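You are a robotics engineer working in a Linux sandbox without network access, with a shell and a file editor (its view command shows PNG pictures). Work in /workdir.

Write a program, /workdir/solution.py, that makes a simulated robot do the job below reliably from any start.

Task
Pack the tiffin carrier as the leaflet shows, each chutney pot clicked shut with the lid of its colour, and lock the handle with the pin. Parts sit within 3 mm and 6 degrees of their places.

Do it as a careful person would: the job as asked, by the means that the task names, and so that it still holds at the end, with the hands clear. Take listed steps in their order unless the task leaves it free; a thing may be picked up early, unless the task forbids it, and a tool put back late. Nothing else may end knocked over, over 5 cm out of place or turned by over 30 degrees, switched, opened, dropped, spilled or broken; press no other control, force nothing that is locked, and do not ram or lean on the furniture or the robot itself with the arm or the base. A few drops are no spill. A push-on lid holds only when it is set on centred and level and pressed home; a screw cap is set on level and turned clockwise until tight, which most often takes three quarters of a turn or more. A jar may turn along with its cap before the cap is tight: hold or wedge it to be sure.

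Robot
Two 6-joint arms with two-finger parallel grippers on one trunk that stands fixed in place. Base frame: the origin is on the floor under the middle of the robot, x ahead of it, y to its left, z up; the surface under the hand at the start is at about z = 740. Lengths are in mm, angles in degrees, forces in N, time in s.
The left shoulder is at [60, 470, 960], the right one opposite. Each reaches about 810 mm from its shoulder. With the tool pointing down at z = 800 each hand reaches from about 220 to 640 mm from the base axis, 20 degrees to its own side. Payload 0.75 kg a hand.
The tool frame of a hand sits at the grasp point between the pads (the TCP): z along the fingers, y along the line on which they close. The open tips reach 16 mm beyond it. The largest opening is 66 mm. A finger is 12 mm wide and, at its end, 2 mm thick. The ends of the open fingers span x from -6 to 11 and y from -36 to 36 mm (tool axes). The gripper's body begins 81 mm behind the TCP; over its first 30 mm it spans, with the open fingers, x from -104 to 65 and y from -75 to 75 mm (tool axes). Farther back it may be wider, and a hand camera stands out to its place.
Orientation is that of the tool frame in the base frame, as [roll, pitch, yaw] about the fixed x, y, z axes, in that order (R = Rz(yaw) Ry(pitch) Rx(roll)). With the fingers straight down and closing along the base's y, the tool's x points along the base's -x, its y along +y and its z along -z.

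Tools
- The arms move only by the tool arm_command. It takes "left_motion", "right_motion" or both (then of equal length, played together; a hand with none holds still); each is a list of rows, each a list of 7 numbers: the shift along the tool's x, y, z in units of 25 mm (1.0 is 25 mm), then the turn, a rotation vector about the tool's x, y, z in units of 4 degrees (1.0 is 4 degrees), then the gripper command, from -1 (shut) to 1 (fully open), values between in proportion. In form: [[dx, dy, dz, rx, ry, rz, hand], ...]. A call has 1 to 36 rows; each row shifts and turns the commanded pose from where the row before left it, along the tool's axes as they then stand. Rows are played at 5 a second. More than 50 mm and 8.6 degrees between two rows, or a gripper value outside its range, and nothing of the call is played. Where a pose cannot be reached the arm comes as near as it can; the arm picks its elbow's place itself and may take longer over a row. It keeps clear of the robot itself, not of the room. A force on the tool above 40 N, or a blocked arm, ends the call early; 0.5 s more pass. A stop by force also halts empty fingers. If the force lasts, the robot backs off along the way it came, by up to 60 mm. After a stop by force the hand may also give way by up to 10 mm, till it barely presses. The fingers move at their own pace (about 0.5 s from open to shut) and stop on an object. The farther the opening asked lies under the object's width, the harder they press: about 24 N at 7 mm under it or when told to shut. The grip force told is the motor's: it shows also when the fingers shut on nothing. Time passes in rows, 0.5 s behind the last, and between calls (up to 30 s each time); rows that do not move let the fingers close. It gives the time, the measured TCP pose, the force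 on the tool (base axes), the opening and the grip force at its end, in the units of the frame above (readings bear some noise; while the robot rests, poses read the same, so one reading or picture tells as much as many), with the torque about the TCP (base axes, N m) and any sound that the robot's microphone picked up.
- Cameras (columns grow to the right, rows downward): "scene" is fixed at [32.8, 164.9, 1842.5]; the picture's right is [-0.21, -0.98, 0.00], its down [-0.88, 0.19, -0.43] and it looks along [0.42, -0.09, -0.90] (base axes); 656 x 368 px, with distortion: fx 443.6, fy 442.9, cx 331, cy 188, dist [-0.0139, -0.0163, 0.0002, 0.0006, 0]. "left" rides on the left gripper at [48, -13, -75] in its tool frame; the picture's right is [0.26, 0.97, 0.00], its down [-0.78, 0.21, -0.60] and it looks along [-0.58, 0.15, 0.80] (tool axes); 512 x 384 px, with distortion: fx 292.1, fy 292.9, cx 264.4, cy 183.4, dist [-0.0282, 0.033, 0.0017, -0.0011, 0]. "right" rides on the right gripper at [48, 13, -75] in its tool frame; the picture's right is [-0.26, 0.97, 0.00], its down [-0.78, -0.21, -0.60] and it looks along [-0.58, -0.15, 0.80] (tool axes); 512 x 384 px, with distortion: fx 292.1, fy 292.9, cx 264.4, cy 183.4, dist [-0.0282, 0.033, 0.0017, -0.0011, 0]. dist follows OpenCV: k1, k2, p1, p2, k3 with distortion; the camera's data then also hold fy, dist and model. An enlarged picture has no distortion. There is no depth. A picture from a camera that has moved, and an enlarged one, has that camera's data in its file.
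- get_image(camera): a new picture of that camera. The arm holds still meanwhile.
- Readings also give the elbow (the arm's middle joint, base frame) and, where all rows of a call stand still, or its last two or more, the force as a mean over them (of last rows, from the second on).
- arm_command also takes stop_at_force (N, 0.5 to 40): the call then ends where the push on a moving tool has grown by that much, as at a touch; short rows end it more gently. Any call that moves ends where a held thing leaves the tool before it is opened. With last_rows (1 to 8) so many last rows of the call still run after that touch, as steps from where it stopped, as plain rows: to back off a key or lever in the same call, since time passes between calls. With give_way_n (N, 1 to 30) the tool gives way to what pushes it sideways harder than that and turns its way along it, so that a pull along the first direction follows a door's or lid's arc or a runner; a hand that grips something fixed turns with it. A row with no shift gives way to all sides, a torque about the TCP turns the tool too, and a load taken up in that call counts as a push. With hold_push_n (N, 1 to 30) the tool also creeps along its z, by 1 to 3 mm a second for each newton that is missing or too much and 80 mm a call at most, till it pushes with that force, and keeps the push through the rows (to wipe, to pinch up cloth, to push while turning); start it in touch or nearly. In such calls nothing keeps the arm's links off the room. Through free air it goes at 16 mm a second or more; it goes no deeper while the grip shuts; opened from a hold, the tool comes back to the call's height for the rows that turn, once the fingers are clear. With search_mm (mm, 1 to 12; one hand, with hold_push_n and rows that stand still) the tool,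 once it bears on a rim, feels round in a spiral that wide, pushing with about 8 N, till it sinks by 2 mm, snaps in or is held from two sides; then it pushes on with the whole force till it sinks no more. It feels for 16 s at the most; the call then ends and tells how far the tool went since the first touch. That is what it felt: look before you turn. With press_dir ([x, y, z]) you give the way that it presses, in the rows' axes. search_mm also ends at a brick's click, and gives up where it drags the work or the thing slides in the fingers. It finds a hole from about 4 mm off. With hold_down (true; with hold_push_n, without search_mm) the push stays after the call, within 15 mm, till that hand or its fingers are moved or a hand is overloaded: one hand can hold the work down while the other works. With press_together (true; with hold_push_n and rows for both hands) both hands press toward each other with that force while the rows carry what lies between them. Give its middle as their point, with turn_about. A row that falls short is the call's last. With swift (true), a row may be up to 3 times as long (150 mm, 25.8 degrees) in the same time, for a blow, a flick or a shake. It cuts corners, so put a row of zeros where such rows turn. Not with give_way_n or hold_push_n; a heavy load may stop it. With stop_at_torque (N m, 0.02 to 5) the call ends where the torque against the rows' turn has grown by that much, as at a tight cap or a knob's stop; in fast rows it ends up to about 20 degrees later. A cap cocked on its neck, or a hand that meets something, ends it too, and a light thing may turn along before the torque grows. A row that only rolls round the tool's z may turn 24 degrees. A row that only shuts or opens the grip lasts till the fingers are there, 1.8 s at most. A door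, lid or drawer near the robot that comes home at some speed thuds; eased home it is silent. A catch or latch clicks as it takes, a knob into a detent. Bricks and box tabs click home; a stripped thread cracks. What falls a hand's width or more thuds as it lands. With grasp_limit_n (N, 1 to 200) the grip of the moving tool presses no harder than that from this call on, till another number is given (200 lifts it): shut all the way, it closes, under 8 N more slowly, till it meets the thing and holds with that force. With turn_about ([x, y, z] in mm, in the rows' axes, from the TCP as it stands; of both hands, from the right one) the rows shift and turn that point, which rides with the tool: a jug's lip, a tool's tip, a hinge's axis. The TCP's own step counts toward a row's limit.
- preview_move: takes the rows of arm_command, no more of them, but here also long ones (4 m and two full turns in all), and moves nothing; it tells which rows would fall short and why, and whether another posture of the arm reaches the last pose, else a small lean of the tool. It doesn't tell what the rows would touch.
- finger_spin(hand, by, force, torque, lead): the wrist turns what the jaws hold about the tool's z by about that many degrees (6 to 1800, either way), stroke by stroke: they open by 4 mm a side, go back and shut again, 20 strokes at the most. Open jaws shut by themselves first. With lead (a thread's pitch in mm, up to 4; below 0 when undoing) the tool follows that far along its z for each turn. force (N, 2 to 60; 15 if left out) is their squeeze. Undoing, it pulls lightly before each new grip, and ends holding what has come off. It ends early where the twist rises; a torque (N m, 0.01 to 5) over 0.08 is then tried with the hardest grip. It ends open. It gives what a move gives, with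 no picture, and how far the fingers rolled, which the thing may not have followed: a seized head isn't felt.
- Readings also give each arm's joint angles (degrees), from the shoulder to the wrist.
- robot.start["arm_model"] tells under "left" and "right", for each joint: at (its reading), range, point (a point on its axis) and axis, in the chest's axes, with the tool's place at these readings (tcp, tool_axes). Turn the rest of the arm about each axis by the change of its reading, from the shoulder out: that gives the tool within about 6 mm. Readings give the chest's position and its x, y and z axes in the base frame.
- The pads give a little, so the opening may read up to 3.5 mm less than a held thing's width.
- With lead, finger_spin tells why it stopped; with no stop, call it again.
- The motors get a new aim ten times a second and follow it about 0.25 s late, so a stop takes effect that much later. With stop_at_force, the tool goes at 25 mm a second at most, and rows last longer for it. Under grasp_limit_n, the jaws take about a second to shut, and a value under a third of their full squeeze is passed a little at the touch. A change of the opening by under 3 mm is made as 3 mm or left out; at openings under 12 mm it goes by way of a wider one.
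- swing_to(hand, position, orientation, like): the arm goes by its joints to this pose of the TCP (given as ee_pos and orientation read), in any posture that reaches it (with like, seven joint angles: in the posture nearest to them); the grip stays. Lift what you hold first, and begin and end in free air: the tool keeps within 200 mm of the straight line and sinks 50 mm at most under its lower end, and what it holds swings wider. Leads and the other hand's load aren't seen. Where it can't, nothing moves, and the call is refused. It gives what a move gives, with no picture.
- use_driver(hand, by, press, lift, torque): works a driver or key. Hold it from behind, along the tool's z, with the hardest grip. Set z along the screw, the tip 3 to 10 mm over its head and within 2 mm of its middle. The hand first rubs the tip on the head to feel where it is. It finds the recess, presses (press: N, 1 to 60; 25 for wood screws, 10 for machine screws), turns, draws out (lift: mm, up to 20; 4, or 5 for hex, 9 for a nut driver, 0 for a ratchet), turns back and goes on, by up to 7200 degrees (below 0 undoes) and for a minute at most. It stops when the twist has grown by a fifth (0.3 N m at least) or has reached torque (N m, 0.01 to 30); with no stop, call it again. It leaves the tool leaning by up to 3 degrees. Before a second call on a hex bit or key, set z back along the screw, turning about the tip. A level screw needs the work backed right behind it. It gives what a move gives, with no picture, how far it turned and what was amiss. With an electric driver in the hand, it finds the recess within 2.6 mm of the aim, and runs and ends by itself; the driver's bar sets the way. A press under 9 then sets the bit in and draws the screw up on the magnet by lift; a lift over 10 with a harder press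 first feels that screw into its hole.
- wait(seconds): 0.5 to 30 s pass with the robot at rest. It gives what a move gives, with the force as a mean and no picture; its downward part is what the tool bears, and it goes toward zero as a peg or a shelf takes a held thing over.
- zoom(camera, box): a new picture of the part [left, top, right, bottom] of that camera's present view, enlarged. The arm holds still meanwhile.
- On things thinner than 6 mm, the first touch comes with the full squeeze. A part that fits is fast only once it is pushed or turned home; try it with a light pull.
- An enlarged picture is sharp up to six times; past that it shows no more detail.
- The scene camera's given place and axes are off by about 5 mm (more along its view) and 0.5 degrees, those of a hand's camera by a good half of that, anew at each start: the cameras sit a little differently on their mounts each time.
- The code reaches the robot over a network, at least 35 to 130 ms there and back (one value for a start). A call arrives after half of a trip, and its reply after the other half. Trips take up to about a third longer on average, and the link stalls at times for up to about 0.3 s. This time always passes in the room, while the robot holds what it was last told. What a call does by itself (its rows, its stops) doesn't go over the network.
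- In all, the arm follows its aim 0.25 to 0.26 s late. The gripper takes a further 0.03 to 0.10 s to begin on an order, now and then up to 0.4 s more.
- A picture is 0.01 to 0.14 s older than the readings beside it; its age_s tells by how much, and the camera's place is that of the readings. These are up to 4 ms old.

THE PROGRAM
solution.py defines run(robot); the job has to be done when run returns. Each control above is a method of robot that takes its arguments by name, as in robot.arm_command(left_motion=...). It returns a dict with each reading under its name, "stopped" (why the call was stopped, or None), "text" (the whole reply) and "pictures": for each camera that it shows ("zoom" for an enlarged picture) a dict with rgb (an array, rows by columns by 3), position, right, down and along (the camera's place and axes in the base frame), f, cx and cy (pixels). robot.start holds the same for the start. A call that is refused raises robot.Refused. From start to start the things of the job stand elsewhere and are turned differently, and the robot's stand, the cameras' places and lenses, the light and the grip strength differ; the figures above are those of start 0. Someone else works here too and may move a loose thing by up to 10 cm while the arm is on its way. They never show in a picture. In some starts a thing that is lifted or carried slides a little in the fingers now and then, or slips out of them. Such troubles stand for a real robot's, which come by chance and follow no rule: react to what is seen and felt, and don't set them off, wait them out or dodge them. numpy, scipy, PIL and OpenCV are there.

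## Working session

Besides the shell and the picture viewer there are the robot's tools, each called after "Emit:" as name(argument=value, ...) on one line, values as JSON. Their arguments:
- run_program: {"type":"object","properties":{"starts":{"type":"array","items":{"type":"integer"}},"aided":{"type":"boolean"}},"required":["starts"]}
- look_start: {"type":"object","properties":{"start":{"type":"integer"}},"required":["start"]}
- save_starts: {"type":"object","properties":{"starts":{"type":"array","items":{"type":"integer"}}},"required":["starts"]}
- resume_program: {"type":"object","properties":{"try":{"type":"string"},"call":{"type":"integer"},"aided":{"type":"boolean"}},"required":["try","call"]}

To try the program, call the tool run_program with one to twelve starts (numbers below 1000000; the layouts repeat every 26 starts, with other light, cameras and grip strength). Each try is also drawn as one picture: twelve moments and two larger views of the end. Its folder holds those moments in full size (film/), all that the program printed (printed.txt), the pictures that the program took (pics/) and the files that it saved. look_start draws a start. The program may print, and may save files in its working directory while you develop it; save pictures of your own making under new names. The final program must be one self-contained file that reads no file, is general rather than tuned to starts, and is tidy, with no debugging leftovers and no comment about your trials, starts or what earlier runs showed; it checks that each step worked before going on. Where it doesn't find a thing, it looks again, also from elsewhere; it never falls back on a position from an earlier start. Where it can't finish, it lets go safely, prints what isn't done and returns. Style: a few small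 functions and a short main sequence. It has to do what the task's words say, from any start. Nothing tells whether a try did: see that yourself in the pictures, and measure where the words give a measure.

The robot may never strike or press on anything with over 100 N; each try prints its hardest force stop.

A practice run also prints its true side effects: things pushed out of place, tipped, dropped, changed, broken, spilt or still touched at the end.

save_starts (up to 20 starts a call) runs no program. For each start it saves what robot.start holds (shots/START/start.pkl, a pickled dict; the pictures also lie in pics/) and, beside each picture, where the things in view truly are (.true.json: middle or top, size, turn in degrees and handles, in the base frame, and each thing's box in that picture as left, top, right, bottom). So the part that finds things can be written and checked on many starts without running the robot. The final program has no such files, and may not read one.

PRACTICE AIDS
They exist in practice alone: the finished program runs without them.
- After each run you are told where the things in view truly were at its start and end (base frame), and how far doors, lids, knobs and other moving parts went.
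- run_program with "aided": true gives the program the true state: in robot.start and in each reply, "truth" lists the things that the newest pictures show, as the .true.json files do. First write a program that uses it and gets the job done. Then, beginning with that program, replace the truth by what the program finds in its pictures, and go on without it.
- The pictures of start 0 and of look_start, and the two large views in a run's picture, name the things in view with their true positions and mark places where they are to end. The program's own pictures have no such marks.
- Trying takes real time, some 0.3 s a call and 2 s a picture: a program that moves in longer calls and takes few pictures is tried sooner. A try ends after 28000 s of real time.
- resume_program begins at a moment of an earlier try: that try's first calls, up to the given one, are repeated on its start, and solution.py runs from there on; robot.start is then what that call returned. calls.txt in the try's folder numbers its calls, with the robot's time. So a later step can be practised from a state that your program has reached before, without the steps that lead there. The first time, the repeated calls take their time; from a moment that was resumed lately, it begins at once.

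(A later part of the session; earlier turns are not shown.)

```bash
cd /workdir; cat src/d_shapes.py src/e_fit.py src/f_world.py
```

```text
# ---------------------------------------------------------------- the parts' shapes

def disc(radius, z, n=72, x=0.0):
    a = np.arange(n) * 2 * np.pi / n
    return np.column_stack([x + radius * np.cos(a), radius * np.sin(a), np.full(n, float(z))])


def can(radius, z0, z1, n=48):
    return np.vstack([disc(radius, z0, n), disc(radius, z1, n)])


def rod(radius, x0, x1, z=0.0, n=32):
    return can(radius, x0, x1, n)[:, [2, 0, 1]] + Z * z


def box(xs, ys, zs):
    return np.array(list(itertools.product(xs, ys, zs)), float)


def ball(radius, n=400):
    z, a = np.linspace(-1, 1, n), np.arange(n) * np.pi * (3 - 5 ** 0.5)
    return radius * np.column_stack([np.sqrt(1 - z * z) * np.cos(a), np.sqrt(1 - z * z) * np.sin(a), z])


def span(low, high, step=4.0):
    return np.linspace(low, high, int((high - low) / step) + 2)


def beads(radius, *points):
    """Spheres as rows of x, y, z and radius; bodies to keep clear of are made of them."""
    points = np.vstack(points)
    return np.column_stack([points, np.full(len(points), float(radius))])


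def carry_beads(T, body):
    return np.column_stack([carry(T, body[:, :3]), body[:, 3]])


def likeness(colours, cue):
    """From 0 to 1: how much these colours look like a part with this cue, and not like the table."""
    logs = np.log(colours + 4)
    a, b = logs[..., 0] - logs[..., 1], logs[..., 1] - logs[..., 2]
    ramp = lambda v, low, high: np.clip((v - low) / (high - low), 0, 1)
    if cue == "green":
        return ramp(-a, 0.05, 0.3) * ramp(b, -0.02, 0.1)
    if cue == "red":
        return ramp(1.3 * a - b, 0.15, 0.55)
    if cue == "food":
        return ramp(b - 1.3 * a, 0.08, 0.3) * ramp(a, -0.15, -0.05)
    if cue == "warm":
        return ramp(a + b, 0.35, 0.85)
    if cue == "black":
        return ramp(-logs[..., 0], -5.0, -4.3) * ramp(-a - b, -0.6, -0.3)
    if cue == "vivid":
        return ramp(abs(1.3 * a - b), 0.18, 0.32)
    if cue == "paper":
        return ramp(logs[..., 1], 4.6, 4.9) * ramp(-a - b, -0.6, -0.3)
    return ramp(-a - b, -0.6, -0.15)


PLAIN = {"steel": "any", "food": "warm"}


class Shape:
    """A rigid part as convex pieces, each with the colour cue of its outline ("any": just an edge).

    The first piece's cue and its middle height serve to find the part. body is what a hand must keep clear
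    of, rest the height of its origin above the table, period the turn after which it looks the same (0: it
    is round), freedom the sigma of its pose as it lies about, and slack how far its outline may stray.
    """

    def __init__(self, name, pieces, body=(), rest=0.0, period=0, freedom=(8, 8, 5, 0, 0, 0), slack=0.15, rough=None):
        self.name, self.pieces, self.rest, self.period, self.rough = name, pieces, rest, period, rough or self
        self.body, self.freedom, self.slack = np.vstack([np.zeros((0, 4)), *body]), np.array(freedom, float), slack
        self.corners = np.vstack([points for points, _ in pieces])
        self.middle = (self.corners.min(0) + self.corners.max(0)) / 2
        self.hull = np.vstack([self.corners, self.corners[self.corners[:, 2] < 100] * [1, 1, 0]])
        self.size = float(np.linalg.norm(self.corners - self.middle, axis=1).max())
        self.small = self.size < 45

    def mapped(self, M, **traits):
        """The shape as it is after this turn or squash."""
        return Shape(self.name, [(carry(M, points), cue) for points, cue in self.pieces], slack=self.slack, **traits)

    def plain(self):
        """The shape as it is seen against steel: food shows by any warm hue, and steel by its edges alone."""
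        pieces = [(points, PLAIN.get(cue, cue)) for points, cue in self.pieces]
        plain = Shape(self.name, pieces, (), self.rest, self.period, self.freedom, self.slack)
        return plain if self.pieces[0][1] in PLAIN else self


RIM, RIM_HEIGHT, TIN_FLOOR, SEAT, PITCH = 61.5, 48.4, 4.0, 6.0, 42.0
LANE, WELL, QUARTER, CAP_HEIGHT, HANDLE_HEIGHT = 31.5, 38.1, 25.0, 20.0, 151.0
POST, POST_TOP, HOLE_HEIGHT = 67.5, 174.3, 159.5
TURNING = (8, 8, 3, 0, 0, 6)

TIN = Shape("tin", [(disc(RIM, RIM_HEIGHT, 96), "steel")]
            + [(box([62 * sx, 75 * sx], [8.5 * sy, 11 * sy], [44]), "steel") for sx in (1, -1) for sy in (1, -1)],
            [beads(1, *(disc(RIM - 1, z, 96) for z in span(12, 47, 8))), beads(3, box([-72, -66, 66, 72], [-9, 9], [37]))],
            period=180, freedom=TURNING)
RIM_TOP = [(disc(60.85, RIM_HEIGHT, 128), 1.7)] + [
    (box(span(64 * sx, 73 * sx, 2 * sx), [9.75 * sy], [41.1]), 2.4) for sx in (1, -1) for sy in (1, -1)]
ANY_TIN = Shape("tin", RIM_TOP, period=180, freedom=TURNING, rough=TIN)
INSIDES = [
    Shape("ribbed tin", [(box(span(-46, 46, 3), [y], [17.3]), 2.4) for y in (-15.5, 15.5)],
          [beads(1, box(span(-48, 48), [-15.5, 15.5], [16.3]))]),
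    Shape("three-well tin", [(disc(18.1, 12.6, 36, x), 1.8) for x in (-WELL, 0, WELL)],
          [beads(1, *(disc(18, 11.6, 24, x) for x in (-WELL, 0, WELL)))]),
    Shape("quartered tin", [(box(span(-55, 55, 3), [0], [26.5]), 2.4), (box([0], span(-55, 55, 3), [26.5]), 2.4)],
          [beads(1, box(span(-58, 58), [0], [18, 25.5]), box([0], span(-58, 58), [18, 25.5]))])]
TINS = [Shape(inside.name, RIM_TOP + inside.pieces, [TIN.body, inside.body], period=180, freedom=TURNING, rough=TIN)
        for inside in INSIDES]

BASE = Shape("base", [(disc(72, 6, 96), "steel")])
BASE_ASLANT = Shape("base", [(disc(72, 8.8, 96), "steel")])
POSTS = Shape("uprights", [(np.vstack([box([s * (POST - 1.25), s * (POST + 1.25)], [-7, 7], [130, 166.3]),
                                       box([s * (POST - 1), s * (POST + 1)], [-2.4, 2.4], [POST_TOP])]), "any") for s in (1, -1)])
HOLES = Shape("holes", POSTS.pieces + [(rod(4.3, s * POST - 1.25, s * POST - 1.2, HOLE_HEIGHT), "any") for s in (1, -1)])
CARRIER = Shape("carrier", BASE.pieces + POSTS.pieces,
                [beads(5, disc(67, 6, 64)), beads(1.3, box([-POST, POST], [-5.7, 0, 5.7], span(10, POST_TOP - 1)))],
                period=180, freedom=TURNING)
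LID = Shape("tiffin lid", [(disc(62, 9, 96), "steel"), (can(17.6, 9.8, 19), "black")],
            [beads(3, *(disc(r, 6, 64) for r in (25, 42, 59)), disc(14.5, 16, 16))], freedom=(8, 8, 3, 0, 0, 0))
KNOB = Shape("knob", LID.pieces[1:])
HANDLE = Shape("handle", [(box([-78, 78], [-14, 14], [0, 2.5]), "steel"),
                          (np.vstack([rod(9, -33.5, 33.5, 44), rod(7.5, -35, 35, 44)]), "black")],
               [beads(2, box(span(-76, 76), [-12, 0, 12], [1])), beads(3, box([-46, 46], [-8, 8], span(4, 44))),
                beads(9, box(span(-36, 36), [0], [44]))], period=180, freedom=TURNING)
CLOSED = Shape("closed carrier", [(disc(62, -10, 96), "steel")] + HANDLE.plain().pieces, period=180, freedom=TURNING)
PIN = Shape("pin", [(rod(3, -78, 77), "steel"), (np.vstack([rod(9, -100.5, -81.5), rod(7.5, -102, -80)]), "black")],
            [beads(3, box(span(-78, 77), [0], [0])), beads(9, box(span(-95, -87), [0], [0]))],
            rest=9, period=360, freedom=TURNING)
TIP = Shape("tip", [(np.vstack([rod(3, 62, 77), rod(1.6, 79, 80)]), "steel")], slack=0.05)
ON_STAND = {HANDLE: 20.0, PIN: 24.2}
FALLEN = {HANDLE: [shift(Z * z) for z in (0, 10, 20)] + [shift(Z * z) @ turn(X * 90) for z in (13, 23, 33)],
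          PIN: [shift(Z * z) for z in (6, 15, 24)]}
STAND = beads(2, box(span(-90, 90, 6), span(-22, 22, 6), [6]), box([-66, -60, -54, 54, 60, 66], span(-22, 22), [20]))

ROLL = Shape("cheela roll", [(rod(12.8, -34.5, 34.5), "food")],
             [beads(13, box(span(-22, 22), [0], [0])), beads(4, rod(9, -31, 31, n=10))],
             rest=12.6, period=180, freedom=(8, 8, 5, 0, 6, 8), slack=0.4)
LADDOO = Shape("laddoo", [(ball(17.0), "food")], [beads(17, np.zeros(3))], rest=16.3, slack=0.4)
POTS = {colour: Shape(colour + " pot", [(can(radius, 0.5, 26.7), colour)], [beads(3, can(13, 3, 24, 20), can(13, 10, 17, 20))])
        for colour, radius in (("green", 15.6), ("red", 16.0))}
CAPS = {colour: Shape(colour + " lid", [(can(18.4, 0, 9.5), colour)], [beads(5, disc(13.4, 5, 16), disc(4, 5, 4))])
        for colour in ("green", "red")}

# ---------------------------------------------------------------- finding and fitting

def outline(view, points, T):
    """Points along a convex piece's outline in a view, with their pixels and outward normals."""
    uv = view.project(carry(T, points))
    k = cv2.convexHull(uv.astype(np.float32), returnPoints=False)[:, 0]
    k = np.r_[k, k[0]]
    sides = np.diff(uv[k], axis=0)
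    run = np.r_[0, np.cumsum(np.linalg.norm(sides, axis=1))]
    n = int(np.clip(run[-1] / 4, 12, 100))
    at = (np.arange(n) + 0.5) * run[-1] / n
    P = np.column_stack([np.interp(at, run, points[k, axis]) for axis in range(3)])
    along = unit(sides[np.minimum(np.searchsorted(run, at, "right"), len(sides)) - 1])
    return P, view.project(carry(T, P)), np.column_stack([along[:, 1], -along[:, 0]])


def edge_profiles(view, points, cue, T, s, wide):
    """Across a convex piece's outline, at these offsets: how strong an edge is, and how like the piece's own."""
    P, uv, normal = outline(view, points, T)
    at = lambda d: view.sample(uv[:, None] + normal[:, None] * (s + d)[:, None])
    (within, clear_within), (beyond, clear_beyond) = at(-wide), at(wide)
    if cue == "any":
        likely = np.linalg.norm(np.log(within + 20) - np.log(beyond + 20), axis=2) / 0.3
    else:
        likely = (likeness(within, cue) - likeness(beyond, cue)) / 0.7
    return P, uv, normal, np.linalg.norm(at(0.5)[0] - at(-0.5)[0], axis=2), likely * clear_within * clear_beyond


def ridge_profiles(view, points, width, T, s):
    """The same across a bright level strip of this width, such as the top of a steel rim."""
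    ahead = unit(np.gradient(points, axis=0))
    uv, on, beside = (view.project(carry(T, points + d)) for d in (0, ahead, np.cross(Z, ahead) * width / 2))
    normal = unit(on - uv)[:, ::-1] * [1, -1]
    half = np.maximum(abs(np.sum((beside - uv) * normal, 1, keepdims=True)), 1.0)
    samples = [view.sample(uv[:, None] + normal[:, None] * (s + side * (half + d))[..., None]) for d in (-0.8, 0.8) for side in (1, -1)]
    white = np.log([np.minimum(colours[..., 1], colours[..., 2]) + 20 for colours, _ in samples])
    strength = np.sqrt(np.maximum(white[:2] - white[2:], 0).prod(0))
    return points, uv, normal, strength, strength / 0.1 * samples[2][1] * samples[3][1]


def edge_marks(view, shape, T, reach, plain=True):
    """For each outline point in sight: the point, the edge's pixel, the normal, the edge's offset in mm
    and whether there is a likely edge within reach at all. Pieces without a colour cue count if plain."""
    mm = view.pixel(carry(T, shape.middle))
    far = max(reach / mm, 1.5)
    step = max(0.5, far / 24)
    s = np.arange(-round(far / step), round(far / step) + 1) * step
    marks = [np.zeros((0, 9))]
    for points, cue in [piece for piece in shape.pieces if plain or piece[1] != "any"]:
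        if isinstance(cue, str):
            P, uv, normal, strength, likely = edge_profiles(view, points, cue, T, s, 1.5 if cue == "any" else max(2, 0.5 / mm))
        else:
            P, uv, normal, strength, likely = ridge_profiles(view, points, cue, T, s)
        likely = np.clip(likely, 0, 1)
        k = np.argmax((np.sqrt(strength) * likely * np.exp(-(s / far) ** 2))[:, 1:-1], 1) + 1
        rows = np.arange(len(k))
        low, peak, high = (strength[rows, k + d] for d in (-1, 0, 1))
        offset = s[k] + step * np.clip((low - high) / np.minimum(2 * (low - 2 * peak + high), -1e-3), -1, 1)
        found = likely[rows, k] > 0.3
        marks.append(np.column_stack([P, uv + normal * offset[:, None], normal, offset * mm, found])[view.sample(uv)[1]])
    return np.vstack(marks)


def mark_misses(view, T, marks):
    """By how many pixels the outline at pose T misses these edge marks."""
    return np.sum((view.project(carry(T, marks[:, :3])) - marks[:, 3:5]) * marks[:, 5:7], axis=1)


def nudge(T, x, about):
    return about @ shift(x[:3]) @ turn(x[3:]) @ inv(about) @ T


def views_of(views, shape, T, most=8):
    """Those views that show this place best."""
    point = carry(T, shape.middle)
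    seen = [view for view in views if view.sample(view.project(point[None]))[1][0]]
    return sorted(seen, key=lambda view: view.pixel(point) / unit(view.eye - point)[2] ** 2)[:most]


def support(views, shape, T):
    """The share of the outline in sight that has an edge right on it; 0 if too little is in sight."""
    hits = []
    for view in views:
        near = 2 * shape.slack + max(0.25, 0.7 * view.pixel(carry(T, shape.middle)))
        marks = edge_marks(view, shape, T, min(2.0, 2 * near), shape.pieces[0][1] == "any")
        hits += list(marks[:, 8] * (abs(marks[:, 7]) < near))
    return np.mean(hits) if len(hits) >= 15 else 0.0


def fit(views, shape, T, sigma=None, about=None, reach=8.0):
    """The pose near T at which the shape's outline lies on the pictures' edges, and its support.

    sigma tells how free the pose is along and about the axes of the frame about (by default the part's own).
    """
    sigma = shape.freedom if sigma is None else np.array(sigma, float)
    about = T if about is None else about
    x = np.zeros(6)
    for reach in np.geomspace(reach, 1.0, 6) if views else ():
        now = nudge(T, x, about)
        seen = [(view, view.pixel(carry(now, shape.middle)), edge_marks(view, shape, now, reach, reach <= 2.2)) for view in views]
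        seen = [(view, mm, marks[marks[:, 8] > 0]) for view, mm, marks in seen]

        def misses(x):
            moved = nudge(T, x, about)
            return np.concatenate([mark_misses(view, moved, marks) * mm / np.hypot(shape.slack, 0.4 * mm)
                                   for view, mm, marks in seen])

        x = solve(misses, x, sigma, [1.5 * reach] * 2, trust=0.3 * reach)
    return nudge(T, x, about), support(views, shape, nudge(T, x, about))


def plan_view(views, cue, xs, ys, z, steep=8, doubt=1e-3):
    """The mean likeness of each point of a level grid over the views, the steep ones counting most."""
    grid = np.dstack([*np.meshgrid(xs, ys, indexing="ij"), np.full((len(xs), len(ys)), z)]).astype(np.float32)
    total, weight = np.zeros((2,) + grid.shape[:2], np.float32)
    for view in views:
        colours, clear = view.sample(view.project(grid))
        w = clear * unit(view.eye - grid)[..., 2] ** steep
        total += w * likeness(colours, cue)
        weight += w
    return total / np.maximum(weight, doubt)


def stencil(shape, yaw, step):
    """A filter that answers to the shape's outline from above: plus just inside it, minus just outside."""
    cue, half = shape.pieces[0][1], int((np.linalg.norm(shape.corners[:, :2], axis=1).max() + 8) / step)
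    cover = np.zeros((16 * half + 8,) * 2, np.uint8)
    for points, _ in shape.pieces:
        if abs(points[:, 2].mean() - shape.pieces[0][0][:, 2].mean()) < 15:
            flat = carry(turn(Z * yaw), points)[:, 1::-1] * 8 / step + 8 * half + 4
            cv2.fillConvexPoly(cover, cv2.convexHull(flat.astype(np.int32)), 255)
    cover = cv2.resize(cover.astype(np.float32), (2 * half + 1,) * 2, interpolation=cv2.INTER_AREA)
    kernel = cv2.GaussianBlur(cover, (0, 0), 1.0 / step) - cv2.GaussianBlur(cover, (0, 0), 4.0 / step)
    return 2 * kernel / abs(kernel).sum()


def find(views, shape, low, high, count, z=None):
    """Up to count fitted poses of the shape between these corners of the table, each with its support."""
    step, z, fine, shape = 2.0, TABLE + ON_STAND.get(shape, shape.rest) if z is None else z, shape, shape.rough
    xs, ys = (np.arange(a - shape.size, b + shape.size, step) for a, b in zip(low, high))
    image = plan_view(views, shape.pieces[0][1], xs, ys, z + shape.pieces[0][0][:, 2].mean())
    best, yaws = np.zeros((2,) + image.shape, np.float32)
    for yaw in np.arange(0, max(shape.period, 1), 150 / shape.size):
        answer = cv2.filter2D(image, -1, stencil(shape, yaw, step), borderType=cv2.BORDER_REPLICATE)
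        yaws[answer > best], best = yaw, np.maximum(best, answer)
    found = []
    for _ in range(count):
        i, j = np.unravel_index(best.argmax(), best.shape)
        T = upright([xs[i], ys[j], z], yaws[i, j])
        for model in dict.fromkeys([shape, fine]):
            T, share = fit(views_of(views, shape, T), model, T, reach=6.0)
        found.append((T, share))
        cv2.circle(best, (int(j), int(i)), int(0.8 * shape.size / step), 0.0, -1)
    return sorted(found, key=lambda pair: -pair[1])


# ---------------------------------------------------------------- the table and what is on it

SURVEY = [(-50, 25, 50, -10, 110, -100), (-10, 15, 95, -60, 90, -60), (-65, 10, 80, 10, 90, -50), (-65, 5, 90, 15, 85, -15),
          (-65, 10, 90, 50, 80, 50), (-65, 5, 105, 65, 45, 100), (-65, -5, 100, 35, 45, 115), (-55, 35, 55, 40, 95, 140),
          (-55, 35, 45, 50, 90, 135), (15, 25, 65, 15, 105, 130), (25, 0, 100, -5, 65, 100), (45, -20, 115, -15, 105, 65),
          (45, -10, 125, -55, 85, -20), (25, -10, 120, -60, 65, -30), (40, -5, 115, -60, 75, -80), (25, 25, 70, -55, 70, -110)]
PARK = (20, -35, 120, 0, 90, 0)
AREA = (220, -480), (800, 720)
LEAFLET_SLOPE = 1.75
PLATFORM = beads(10, box(span(130, 208, 13), span(-640, 640, 13), [826]))
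KIT = [CARRIER, *TINS, LID, HANDLE, PIN, *[LADDOO] * 4, *[ROLL] * 3, *[POTS["green"]] * 2, POTS["red"], *[CAPS["green"]] * 2, CAPS["red"]]


class Thing:
    """A part of the kit. Its pose is None while it is not found."""

    def __init__(self, shape):
        self.shape, self.name, self.pose, self.home = shape, shape.name, None, None
        self.packed, self.troubles, self.corrections = shape is CARRIER, 0, 0

    def body(self):
        return carry_beads(self.pose, self.shape.body)


class World:
    """Both arms, the parts of the kit, and everything else as spheres to keep clear of."""

    def __init__(self, robot):
        self.arms = self.packer, self.helper = Arm(robot, "left"), Arm(robot, "right")
        self.things = [Thing(shape) for shape in KIT]
        self.carrier, self.clutter, self.ground = self.things[0], PLATFORM, np.zeros((0, 3))
        self.swerves = itertools.cycle([0, 0, 5, 5, -5, -5])

    def of(self, shape):
        return [thing for thing in self.things if thing.shape is shape]

    def obstacles(self, *but):
        return np.vstack([self.clutter] + [thing.body() for thing in self.things if thing not in but and thing.pose is not None])

    def taken(self):
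        return [carry(thing.pose, thing.shape.middle) for thing in self.things if thing.pose is not None]

    def stack(self):
        """The carrier and all that lies in it."""
        held = [arm.load for arm in self.arms]
        return [thing for thing in self.things if thing.pose is not None and thing not in held and inside(self, thing.pose)]

    def top(self):
        """The uppermost of the carrier, the tins in it, their lid and, once it is in place, the handle."""
        return [thing for thing in self.stack() if thing in self.things[:5] or (thing.shape is HANDLE and thing.packed)][-1]

    def move_stack(self, thing, pose):
        """Moves the carrier and all that lies in it, so that this one of them is at this pose."""
        change = pose @ inv(thing.pose)
        for other in self.stack():
            other.pose = change @ other.pose


def inside(world, pose, radius=70):
    return np.linalg.norm((pose - world.carrier.pose)[:2, 3]) < radius


def convincing(shape, share):
    return share > (0.55 if shape.pieces[0][1] in ("green", "red", "food", "warm") else 0.4)


def candidates(views, shape, count, taken, area=AREA, z=None):
    """Up to count convincing poses of the shape that are not where another thing is."""
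    poses = []
    for T, share in find(views, shape, *area, 2 * count + 4, z):
        middle, knobs = carry(T, shape.middle), [piece for piece in shape.pieces if piece[1] == "black"]
        if knobs and support(views_of(views, shape, T), Shape("knob", knobs, slack=0.4), T) < 0.25:
            continue
        if convincing(shape, share) and all(np.linalg.norm((middle - other)[:2]) > 22 for other in taken):
            poses.append(T)
            taken = taken + [middle]
    return poses[:count]


def turn_to_posts(views, T):
    """The pose of a carrier whose base is at T, turned so that its uprights match the pictures."""
    views = views_of(views, POSTS, T, 6)
    T = max((upright(T[:3, 3], yaw) for yaw in np.arange(0, 180, 1.0)), key=lambda T: support(views, POSTS, T))
    return fit(views, CARRIER, T, reach=2.0)[0]


def identify(world, views):
    """Gives every thing without a pose one from these views, if it can be found."""
    if world.carrier.pose is None:
        for T in candidates(views, BASE, 1, world.taken()):
            world.carrier.pose = turn_to_posts(views, T)
    tins = [(thing, inside) for thing, inside in zip(world.things[1:], INSIDES) if thing.pose is None]
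    poses = candidates(views, ANY_TIN, len(tins), world.taken()) if tins else []
    fits = [[fit(views_of(views, TIN, T), thing.shape, T, reach=4.0)[0] for T in poses] for thing, _ in tins]
    match = [support(views_of(views, TIN, T), inside, T) for (_, inside), row in zip(tins, fits) for T in row]
    for i, j in zip(*linear_sum_assignment(-np.reshape(match, (len(tins), len(poses))))):
        tins[i][0].pose = fits[i][j]
    for shape in dict.fromkeys(KIT[4:]):
        missing = [thing for thing in world.of(shape) if thing.pose is None]
        for thing, T in zip(missing, candidates(views, shape, len(missing), world.taken()) if missing else []):
            thing.pose = T


def find_fallen(views, shape):
    """The pose of the handle or the pin, which may have dropped off its stand or toppled, or None."""
    options = []
    for lie in FALLEN[shape]:
        lying = shape.mapped(lie, period=360, freedom=(8, 8, 6, 8, 5, 8))
        options += [T @ lie for T in candidates(views, lying, 3, [])]
    merits = [min(support(views_of(views, shape, T), Shape("piece", [piece], slack=0.3), T) for piece in shape.pieces) for T in options]
    return options[np.argmax(merits)] if max(merits, default=0) > 0.5 else None


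def refine(world, views, pairs):
    """Fits the calibration and all poses together to the features and the outlines, with the table level."""
    things = [thing for thing in world.things if thing.pose is not None]
    flat = [thing.shape in (CARRIER, LID, *TINS) for thing in things]
    sigma = np.array([thing.shape.freedom for thing in things])
    sigma[flat, 2] = 0.4
    for _ in range(2):
        seen = [[(view, marks[marks[:, 8] > 0]) for view in views_of(views, thing.shape, thing.pose, 12)
                 for marks in [edge_marks(view, thing.shape, thing.pose, 2.0)]] for thing in things]
        for thing in itertools.compress(things, flat):
            thing.pose[2, 3] = TABLE
        poses = lambda x: [nudge(thing.pose, d, thing.pose) for thing, d in zip(things, x.reshape(-1, 6))]

        def misses(x):
            return np.concatenate([epipolar_misses(views, pairs)] + [
                mark_misses(view, T, marks) * 0.25 / (thing.shape.slack + 0.2)
                for thing, T, sights in zip(things, poses(x), seen) for view, marks in sights])

        for thing, T in zip(things, poses(calibrate(world.arms, views, misses, [2.0, 0.7, 0.5], sigma.ravel()))):
            thing.pose = T


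def map_clutter(world, views):
    """Maps the bare table, and the heights of what is not of the kit: leaflets, the board, tall coloured things."""
    xs, ys = (np.arange(a - 80, b + 80, 6.0) for a, b in zip(*AREA))
    for view, thing in itertools.product(views, world.things):
        if thing.pose is not None:
            view.cover(carry(thing.pose, thing.shape.hull), 3.0)
    covered = plan_view(views, "steel", xs, ys, TABLE + 4) > 0.7
    paper = ndimage.binary_closing(covered & (plan_view(views, "paper", xs, ys, TABLE, 3) > 0.25), np.ones((5, 3)))
    paper = ndimage.binary_opening(paper & (xs > world.carrier.pose[0, 3])[:, None], np.ones((15, 5)))
    depth = np.cumsum(np.cumsum(paper, 0) > 0, 0) * 6.0
    heights = np.maximum(covered * 8.0, np.where(depth < 190, np.minimum(depth * LEAFLET_SLOPE, 280), 0))
    for z in range(50, 120, 10):
        tall = ndimage.binary_opening(plan_view(views, "vivid", xs, ys, TABLE + z, 1, 2.0) > 0.6, np.ones((3, 3)))
        heights[tall & (heights < z)] = z
    zs = np.arange(4, 280, 8.0)
    full = heights[..., None] > zs
    skin = full & ~ndimage.binary_erosion(full, border_value=1)
    skin[..., 0] &= ~ndimage.binary_erosion(full[..., 0], iterations=2, border_value=1)
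    stands = [carry_beads(upright([*thing.pose[:2, 3], TABLE], yaw_of(thing.pose)), STAND)
              for thing in world.of(HANDLE) + world.of(PIN) if thing.pose is not None]
    world.clutter = np.vstack([beads(4, box(xs, ys, TABLE + zs)[skin.ravel()]), *stands, PLATFORM])
    world.clutter[world.clutter[:, 2] > TABLE + 25, 3] = 9
    table = ndimage.binary_erosion(np.mean(plan_view(views, "warm", xs, ys, TABLE) > 0.3, axis=1) > 0.15, iterations=2)
    bare = (heights == 0) & table[:, None] & (ys > AREA[0][1]) & (ys < AREA[1][1])
    world.ground = box(xs, ys, [TABLE])[ndimage.binary_erosion(bare, iterations=4).ravel()]
```

```bash
cd /workdir; cat src/g_plan.py
```

```text
# ---------------------------------------------------------------- planning grips and ways

class Solid:
    """A convex body, held as planes that bound it."""

    def __init__(self, corners):
        self.corners, self.middle, self.half = corners, (corners.min(0) + corners.max(0)) / 2, np.ptp(corners, axis=0) / 2
        self.normals = np.vstack([np.unique(ConvexHull(corners).equations[:, :3].round(3), axis=0), ball(1, 70)])
        self.offsets = (corners @ self.normals.T).max(0)

    def gap(self, points, radii, enough):
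        """The least gap to these spheres (their middles as three rows), or enough if it is more."""
        off = abs(points - self.middle[:, None]) - self.half[:, None]
        near = np.maximum(np.maximum(off[0], off[1]), off[2]) < enough + radii
        return ((self.normals @ points[:, near] - self.offsets[:, None]).max(0) - radii[near]).min(initial=enough)


FINGER = Solid(np.vstack([box(xs, ys, [z]) for z, xs, ys in [
    (16, (-4, 8), (0, 2)), (-29.5, (-22, 23), (2.5, 21)), (-47, (-27.5, 27.5), (3.5, 26)), (-74, (-19, 19), (4, 26))]]))
BODY = [Solid(corners) for corners in (
    box([-20, 20], [-75, 75], [-98, -74]), box([-31, 31], [-50, 50], [-99, -95]), box([-38, 16], [-17, 17], [-131, -98]),
    np.vstack([box([x], [-21, 21], [z]) for x, z in [(-104, -96), (-114, -118), (-73, -136), (-38, -134), (-38, -115)]]),
    np.vstack([disc(27, -131, 12), can(42, -240, -185, 12)]))]
CAMERA = {side: Solid(np.vstack([ball(13, 30) + [53, -13 * side, -82], [[20, -5 * side, -98]]])) for side in (1, -1)}
DOWN = turn(Y * 180)


def room(arm, T, opening, obstacles, enough=12.0, load=None):
    """The least gap between the hand at T, with its load, and the obstacles or the table.

    The fingers may come closer than the rest, so their gaps count for more.
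    """
    points, radii = T[:3, :3].T @ (obstacles[:, :3] - T[:3, 3]).T, obstacles[:, 3]
    folded = np.array([points[0], abs(points[1]) - opening / 2, points[2]])
    tips = carry(T, box([-4, 8], [-opening / 2 - 2, opening / 2 + 2], [16]))[:, 2].min() - TABLE
    gap = min(enough, 3 * tips, 2 + 1.5 * FINGER.gap(folded, radii, (enough - 2) / 1.5))
    for solid in BODY + [CAMERA[arm.side]] + ([load] if load else []):
        if gap > -3:
            gap = solid.gap(points, radii, min(gap, (solid.corners @ T[2, :3]).min() + T[2, 3] - TABLE))
    return gap


def around(obstacles, point, radius):
    """Those obstacles that a hand working at this point may meet."""
    offsets = obstacles[:, :3] - point
    return obstacles[np.hypot(offsets[:, 0], offsets[:, 1]) < np.minimum(radius, 90 + 3 * (offsets[:, 2] + 10))]


class Grip:
    """A way to hold a part: the tool's pose in the part's frame, the width between the pads, the squeeze,
    the height from which the part is let go, and a cost for being awkward."""

    def __init__(self, contact, pad, lean, width, force, tilt=0.0, drop=0.0, cost=0.0, aside=0.0):
        self.pose = contact @ turn(X * tilt) @ turn(Y * -lean) @ DOWN @ shift([-2 - aside, 0, -pad])
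        self.width, self.force, self.drop = width, force, drop
        self.cost = cost + 0.1 * ((lean + 5) / 25) ** 2 + 0.05 * (tilt / 25) ** 2 + 0.03 * drop


@functools.cache
def grips_of(shape, use="pack"):
    """The ways to hold a part: to pack it, to shift it on the table, or to slide it in the carrier."""
    leans = range(-45, 56, 5) if use == "shift" else range(-30, 46, 5)
    if shape in TINS:
        return [Grip(turn(Z * side) @ shift([0, RIM - 1, RIM_HEIGHT - 19]) @ turn(Z * flip), 16, lean, 2, 200,
                     cost=abs(lean) / 100 + abs(side) / 300)
                for side in (-16, 0, 16) for flip in (0, 180) for lean in range(-30, 31, 5)]
    if shape is ROLL and use == "shift":
        return [Grip(shift(X * along), max(12, 8 + abs(tilt) / 5), lean, 25, 3, tilt, 1, abs(along) / 150)
                for along in (-20, -10, 0, 10, 20) for lean in leans[1::2] for tilt in range(-24, 25, 8)]
    if shape is LADDOO and use == "shift":
        return [Grip(np.eye(4), 12, lean, 33, 4.5, tilt, 1) for lean in leans for tilt in range(-20, 21, 10)]
    if shape is LADDOO and use == "slide":
        return [Grip(np.eye(4), 16.5, lean, 33, 4.5, tilt) for lean in leans for tilt in (-8, 0, 8)]
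    if shape is ROLL:
        return [Grip(shift(X * along), 13.5, lean, 25, 3, tilt, 5 + abs(tilt) / 4 + more, abs(along) / 150)
                for along in range(-20, 21, 8) for lean in range(-24, 41, 8) for tilt in range(-24, 25, 6) for more in (0, 3, 6, 9)]
    if shape is LADDOO:
        return [Grip(np.eye(4), 13, lean, 33, 4.5, tilt, drop) for lean in leans for tilt in (-8, 0, 8) for drop in (1, 3, 5, 8)]
    if shape in POTS.values():
        return [Grip(shift(Z * z), 16, lean, 32, 10, cost=abs(z - 16) / 60) for lean in leans for z in (16, 20)]
    if shape in CAPS.values():
        return [Grip(shift(Z * (2.8 + abs(lean) / 25)), 16, lean, 36.5, 10, aside=np.clip(lean / 6, -3, 3)) for lean in leans]
    if shape is LID:
        return [Grip(shift(Z * (12 + abs(lean) / 15)), 16, lean, 35, 200) for lean in leans]
    if shape is HANDLE and use == "shift":
        return [Grip(shift(Z * 44), 12, lean, 18, 200, tilt, 1) for lean in (-15, 0, 15) for tilt in range(-90, 91, 5)]
    if shape is HANDLE:
        return [Grip(shift(Z * 44), 10, lean, 18, 200, tilt) for lean in leans for tilt in range(-20, 21, 10)]
    return [Grip(shift(X * -91), 10, lean, 18, 200, cost=abs(lean - 15) / 40) for lean in range(-15, 56, 5)]


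def alike(shape, pose):
    """The poses in which the part looks the same as in this one."""
    if shape is PIN:
        return [frame(pose[:3, 3], Z - pose[2, 0] * pose[:3, 0], pose[:3, 0]) @ turn(X * roll) for roll in sorted(range(-80, 81, 5), key=abs)]
    return [pose @ turn(Z * yaw) for yaw in range(0, 360, shape.period or 10)]


def ways_out(world, shape, pose):
    """Lists of shifts that lead a part from this pose out into free air."""
    if not inside(world, pose):
        return [[Z * z for z in (0, 15, 40)]]
    if shape is PIN:
        return [[-pose[:3, 0] * x for x in (0, 25, 80, 170)]]
    top = world.carrier.pose[2, 3] + POST_TOP + 12 + shape.rest * shape.small - pose[2, 3]
    if not shape.small:
        return [[Z * z for z in (0, 15, (top + 15) / 2, top)]]
    across = world.carrier.pose[:3, 1] * -np.sign(world.carrier.pose[0, 1])
    return [[Z * z for z in (0, 15, 45)] + [Z * (45 + k * max(top - 45, 30)) + across * k * out for k in (0.3, 0.6, 1)]
            for out in (0, 60)]


def way_in(world, pose, grip, way_out):
    """The shifts by which the open hand comes to a part: along its fingers, or as the part leaves the carrier."""
    return way_out if inside(world, pose) else [-(pose @ grip.pose)[:3, 2] * z for z in (0, 20, 40, 60)]


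def strain(q):
    """A cost for joints near their limits."""
    return (0.2 * np.exp((q[1] - 68) / 2) + 0.1 * np.exp((30 - q[2]) / 10) + 0.03 * (q[3] / 60) ** 2
            + 0.2 * np.exp((15 - q[4]) / 3) + 0.03 * (q[5] / 150) ** 2)


def rate(world, arm, thing, grip, pose, obstacles, picking, worst=2.5, spare=4.0):
    """The least risk of using this grip at one of the poses that are like this one, that pose, and the way out."""
    best = worst, None, None
    for P in alike(thing.shape, pose):
        T = shift(Z * (0 if picking else grip.drop)) @ P @ grip.pose
        q = arm.joints(T, spare)
        if q is None:
            continue
        base = strain(q)
        gap, checks = grip.width + (9 if picking and not inside(world, P) else 4), []
        if picking and not inside(world, P):
            own = np.vstack([obstacles, carry_beads(P, thing.shape.body - [0, 0, 0, 4])])
            checks = list(zip(way_in(world, P, grip, None), [gap, gap, gap, WIDEST], [own] * 4))
        for way in ways_out(world, thing.shape, P):
            risk = base
            for offset, opening, near in checks + [(offset, gap, obstacles) for offset in way]:
                there = arm.joints(shift(offset) @ T, spare - 2)
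                if there is None or abs(there - q).max() > 60:
                    break
                risk = max(risk, base + np.exp(-room(arm, shift(offset) @ T, opening, near) / 3) + 0.2 * np.exp((26 - there[2]) / 5))
                if risk >= best[0]:
                    break
            else:
                best = risk, P, way
    return best


class Plan:
    """The least risky of these grips for taking a thing at one pose and setting it down at another."""

    def __init__(self, world, arm, thing, source, target, grips=None, worst=4.0):
        near_source, near_target = (around(world.obstacles(thing), P[:3, 3], 250) for P in (source, target))
        self.arm, self.risk, self.grip = arm, worst, None
        for grip in sorted(grips or grips_of(thing.shape), key=lambda grip: grip.cost):
            if grip.cost > self.risk - 0.05 or all(arm.joints(P @ grip.pose, 4.0) is None for P in alike(thing.shape, source)):
                continue
            risk, end, _ = rate(world, arm, thing, grip, target, near_target, False, min(2.5, self.risk - grip.cost))
            if end is not None:
                more, start, way = rate(world, arm, thing, grip, source, near_source, True, min(2.5, self.risk - grip.cost - risk))
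                if start is not None:
                    self.risk, self.grip, self.source, self.way, self.target = grip.cost + risk + more, grip, start, way, target


def best_plan(world, thing, target, use="pack"):
    """The plan of the packing arm, or for the pin that of the arm which does it better."""
    arms = world.arms if thing.shape is PIN else [world.packer]
    return min((Plan(world, arm, thing, thing.pose, target, grips_of(thing.shape, use)) for arm in arms), key=lambda plan: plan.risk)


def good_grips(world, arm, thing, target):
    """Grips of all slants that serve well for setting a thing down at this pose, and the risk of the best."""
    near, least, rated = around(world.obstacles(thing), target[:3, 3], 250), 2.5, {}
    for grip in sorted(grips_of(thing.shape), key=lambda grip: grip.cost):
        slant = tuple(np.round(4 * grip.pose[:2, 2]))
        worst = min(least + 0.6, rated.get(slant, [3.0])[0]) - grip.cost
        risk, end, _ = rate(world, arm, thing, grip, target, near, False, worst) if worst > 0.03 else (0, None, None)
        if end is not None:
            rated[slant], least = (risk + grip.cost, grip), min(least, risk + grip.cost)
    return [grip for risk, grip in rated.values() if risk < least + 0.6], least


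def free_points(world, thing, arm):
    """Points of bare table with room for a thing, those first that lie best for this arm and the packing one."""
    gaps = cKDTree(world.obstacles(thing)[:, :2]).query(world.ground[:, :2])[0]
    far = np.max([np.linalg.norm((world.ground - one.shoulder)[:, :2], axis=1) for one in (arm, world.packer)], axis=0)
    merit = np.minimum(gaps, max(55, thing.shape.size + 15)) - 0.25 * np.maximum(far, 480) - 1e3 * (gaps < 28)
    while True:
        yield (point := world.ground[merit.argmax()])
        merit[np.linalg.norm(world.ground - point, axis=1) < 25] = -np.inf


def free_spots(world, thing, arm, count):
    """Poses for a thing, clear of other things, at so many free points. A toppled handle is stood up nearly and let rock."""
    others, spots, shape = world.obstacles(thing), [], thing.shape
    tree, toppled = cKDTree(others[:, :2]), shape is HANDLE and thing.pose[2, 2] < 0.5
    for point in itertools.islice(free_points(world, thing, arm), count):
        for yaw in range(0, 360, 30) if toppled else range(0, max(shape.period, 1), 15):
            pose = upright(point + Z * (shape.rest + 4.5 * toppled), yaw) @ turn(X * 18 * toppled)
            body = carry_beads(pose, shape.body)
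            if (tree.query(body[:, :2])[0] - body[:, 3]).min() > 10:
                spots.append(pose)
    return spots


def plan_for(world, thing, target):
    """The next move that brings a thing toward its target: straight there, or to a spot where it can be taken better."""
    packer, loose = world.packer, grips_of(thing.shape, "shift")
    grips, least = good_grips(world, packer, thing, target)
    best = best_plan(world, thing, target)
    if best.grip and (best.risk < least + 0.5 or not thing.shape.small):
        return best
    bound = best.risk - 0.4
    for arm in world.arms if grips else ():
        if not Plan(world, arm, thing, thing.pose, thing.pose, loose).grip:
            continue
        spots = free_spots(world, thing, arm, 8)
        onward = [Plan(world, packer, thing, pose, target, grips).risk for pose in spots]
        if min(onward, default=0) > bound and arm is not packer:
            onward = [2.0 + Plan(world, packer, thing, pose, pose, loose[::3]).risk / 4 for pose in spots]
        for risk, pose in sorted(zip(onward, spots), key=lambda pair: pair[0])[:12 if thing.shape.small else None]:
            plan = Plan(world, arm, thing, thing.pose, pose, loose, min(4.0, 2 * (bound - risk)))
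            if plan.grip:
                best, bound = plan, risk + plan.risk / 2 - 0.05
    return best


def nearer(world, arm):
    """A shift, of well under 5 cm, by which the tin in this hand can draw a far carrier better into reach."""
    others, middle, tool = world.obstacles(world.carrier, arm.load), world.carrier.pose[:3, 3], arm.tool()
    shifts = sorted(box(span(-42, 42, 6), span(-42, 42, 6), [0]), key=lambda d: (
        max(np.linalg.norm((middle + d - arm.shoulder)[:2]), 590) + 0.3 * np.linalg.norm(d)))
    free = lambda d: ((np.linalg.norm((others[:, :3] - middle - d)[:, :2], axis=1) - others[:, 3]).min() > 82
                      and room(arm, shift(d) @ tool, 12, others) > 8)
    return next(d for d in shifts if np.linalg.norm(d) < 10 or (np.linalg.norm(d) < 42 and free(d)))


def burden(arm):
    """What the hand holds, as a solid in the tool's frame."""
    return Solid(carry(arm.hold, arm.load.shape.hull)) if arm.load else None


def vantage(world, arm, point, distance, slant=Z, ray=None):
    """Joint readings, near the present ones, from which the camera sees this point from about that side, or None.

    The point then lies just past the fingertips, or else on this ray from the camera, in the tool's axes;
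    with a ray, only the steepness of the slant counts.
    """
    line, care = (arm.lens()[:3, :3] @ unit([0, -0.22, 1]), 1) if ray is None else (ray, 3 * Z)
    now, options = arm.tool(arm.wish), []
    for yaw, *lean in itertools.product(range(-180, 180, 30), range(-60, 61, 15), range(-60, 61, 15)):
        R = turn([*lean, 0]) @ turn(Z * (yaw + yaw_of(now))) @ turn(X * 180)
        T = shift(point - carry(R, arm.lens()[:3, 3] + distance * line)) @ R
        q = arm.joints(T, 3.0)
        if q is not None and T[0, 3] > 180:
            options.append((100 * np.linalg.norm(care * (carry(R, line) + unit(slant))) + 0.1 * np.linalg.norm(q - arm.wish), q))
    obstacles, load = world.obstacles(arm.load), burden(arm)
    for _, q in sorted(options, key=lambda pair: pair[0])[:60]:
        if room(arm, arm.tool(q), WIDEST, obstacles, 24.0, load) > 22:
            return q
    return None if distance > 400 else vantage(world, arm, point, distance + 30, slant, ray)


def raised(arm, q, z):
    """The joint readings with the tool lifted to this height, and drawn in as far as that needs."""
    T = arm.tool(q)
    inward = unit((arm.shoulder - T[:3, 3]) * [1, 1, 0])
    lifted = (arm.joints(shift(Z * max(z - T[2, 3], 0) + inward * d) @ T) for d in range(0, 240, 20))
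    return next((p for p in lifted if p is not None and abs(p - q).max() < 90), q)


def levelled(arm, q):
    """Joint readings near q at which the load is upright."""
    T = arm.tool(q)
    p = arm.joints(spun(T, np.degrees(np.cross((T @ arm.hold)[:3, 2], Z))))
    return q if p is None or abs(p - q).max() > 30 else p


def route(world, arm, goal):
    """Takes the hand to these joint readings by the lowest way that has room."""
    obstacles, load, best = world.obstacles(arm.load), burden(arm), (-np.inf, None)
    gap = lambda T: room(arm, T, arm.opening, around(obstacles, T[:3, 3] - Z * 70, 300), 30.0, load)
    ends = [(T[:3, 3], gap(T)) for T in (arm.tool(arm.wish), arm.tool(goal))]
    for z in (0, 840, 890, 940, 990, 1040, 1090):
        stops = [arm.wish, raised(arm, arm.wish, z), raised(arm, goal, z), goal]
        path = [q for a, b in zip(stops, stops[1:]) for q in np.linspace(a, b, int(abs(a - b).max() / 2.5) + 2)[1:]]
        if arm.load and arm.load.shape in POTS.values():
            path = [levelled(arm, q) for q in path[:-1]] + [goal]
        poses = [arm.tool(q) for q in path]
        spare = min(gap(T) - min(28, *(g + 0.15 * np.linalg.norm(T[:3, 3] - p) for p, g in ends)) for T in poses)
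        best = max(best, (spare, path), key=lambda pair: pair[0])
        if spare > -3:
            break
    arm.travel(*best[1])
```

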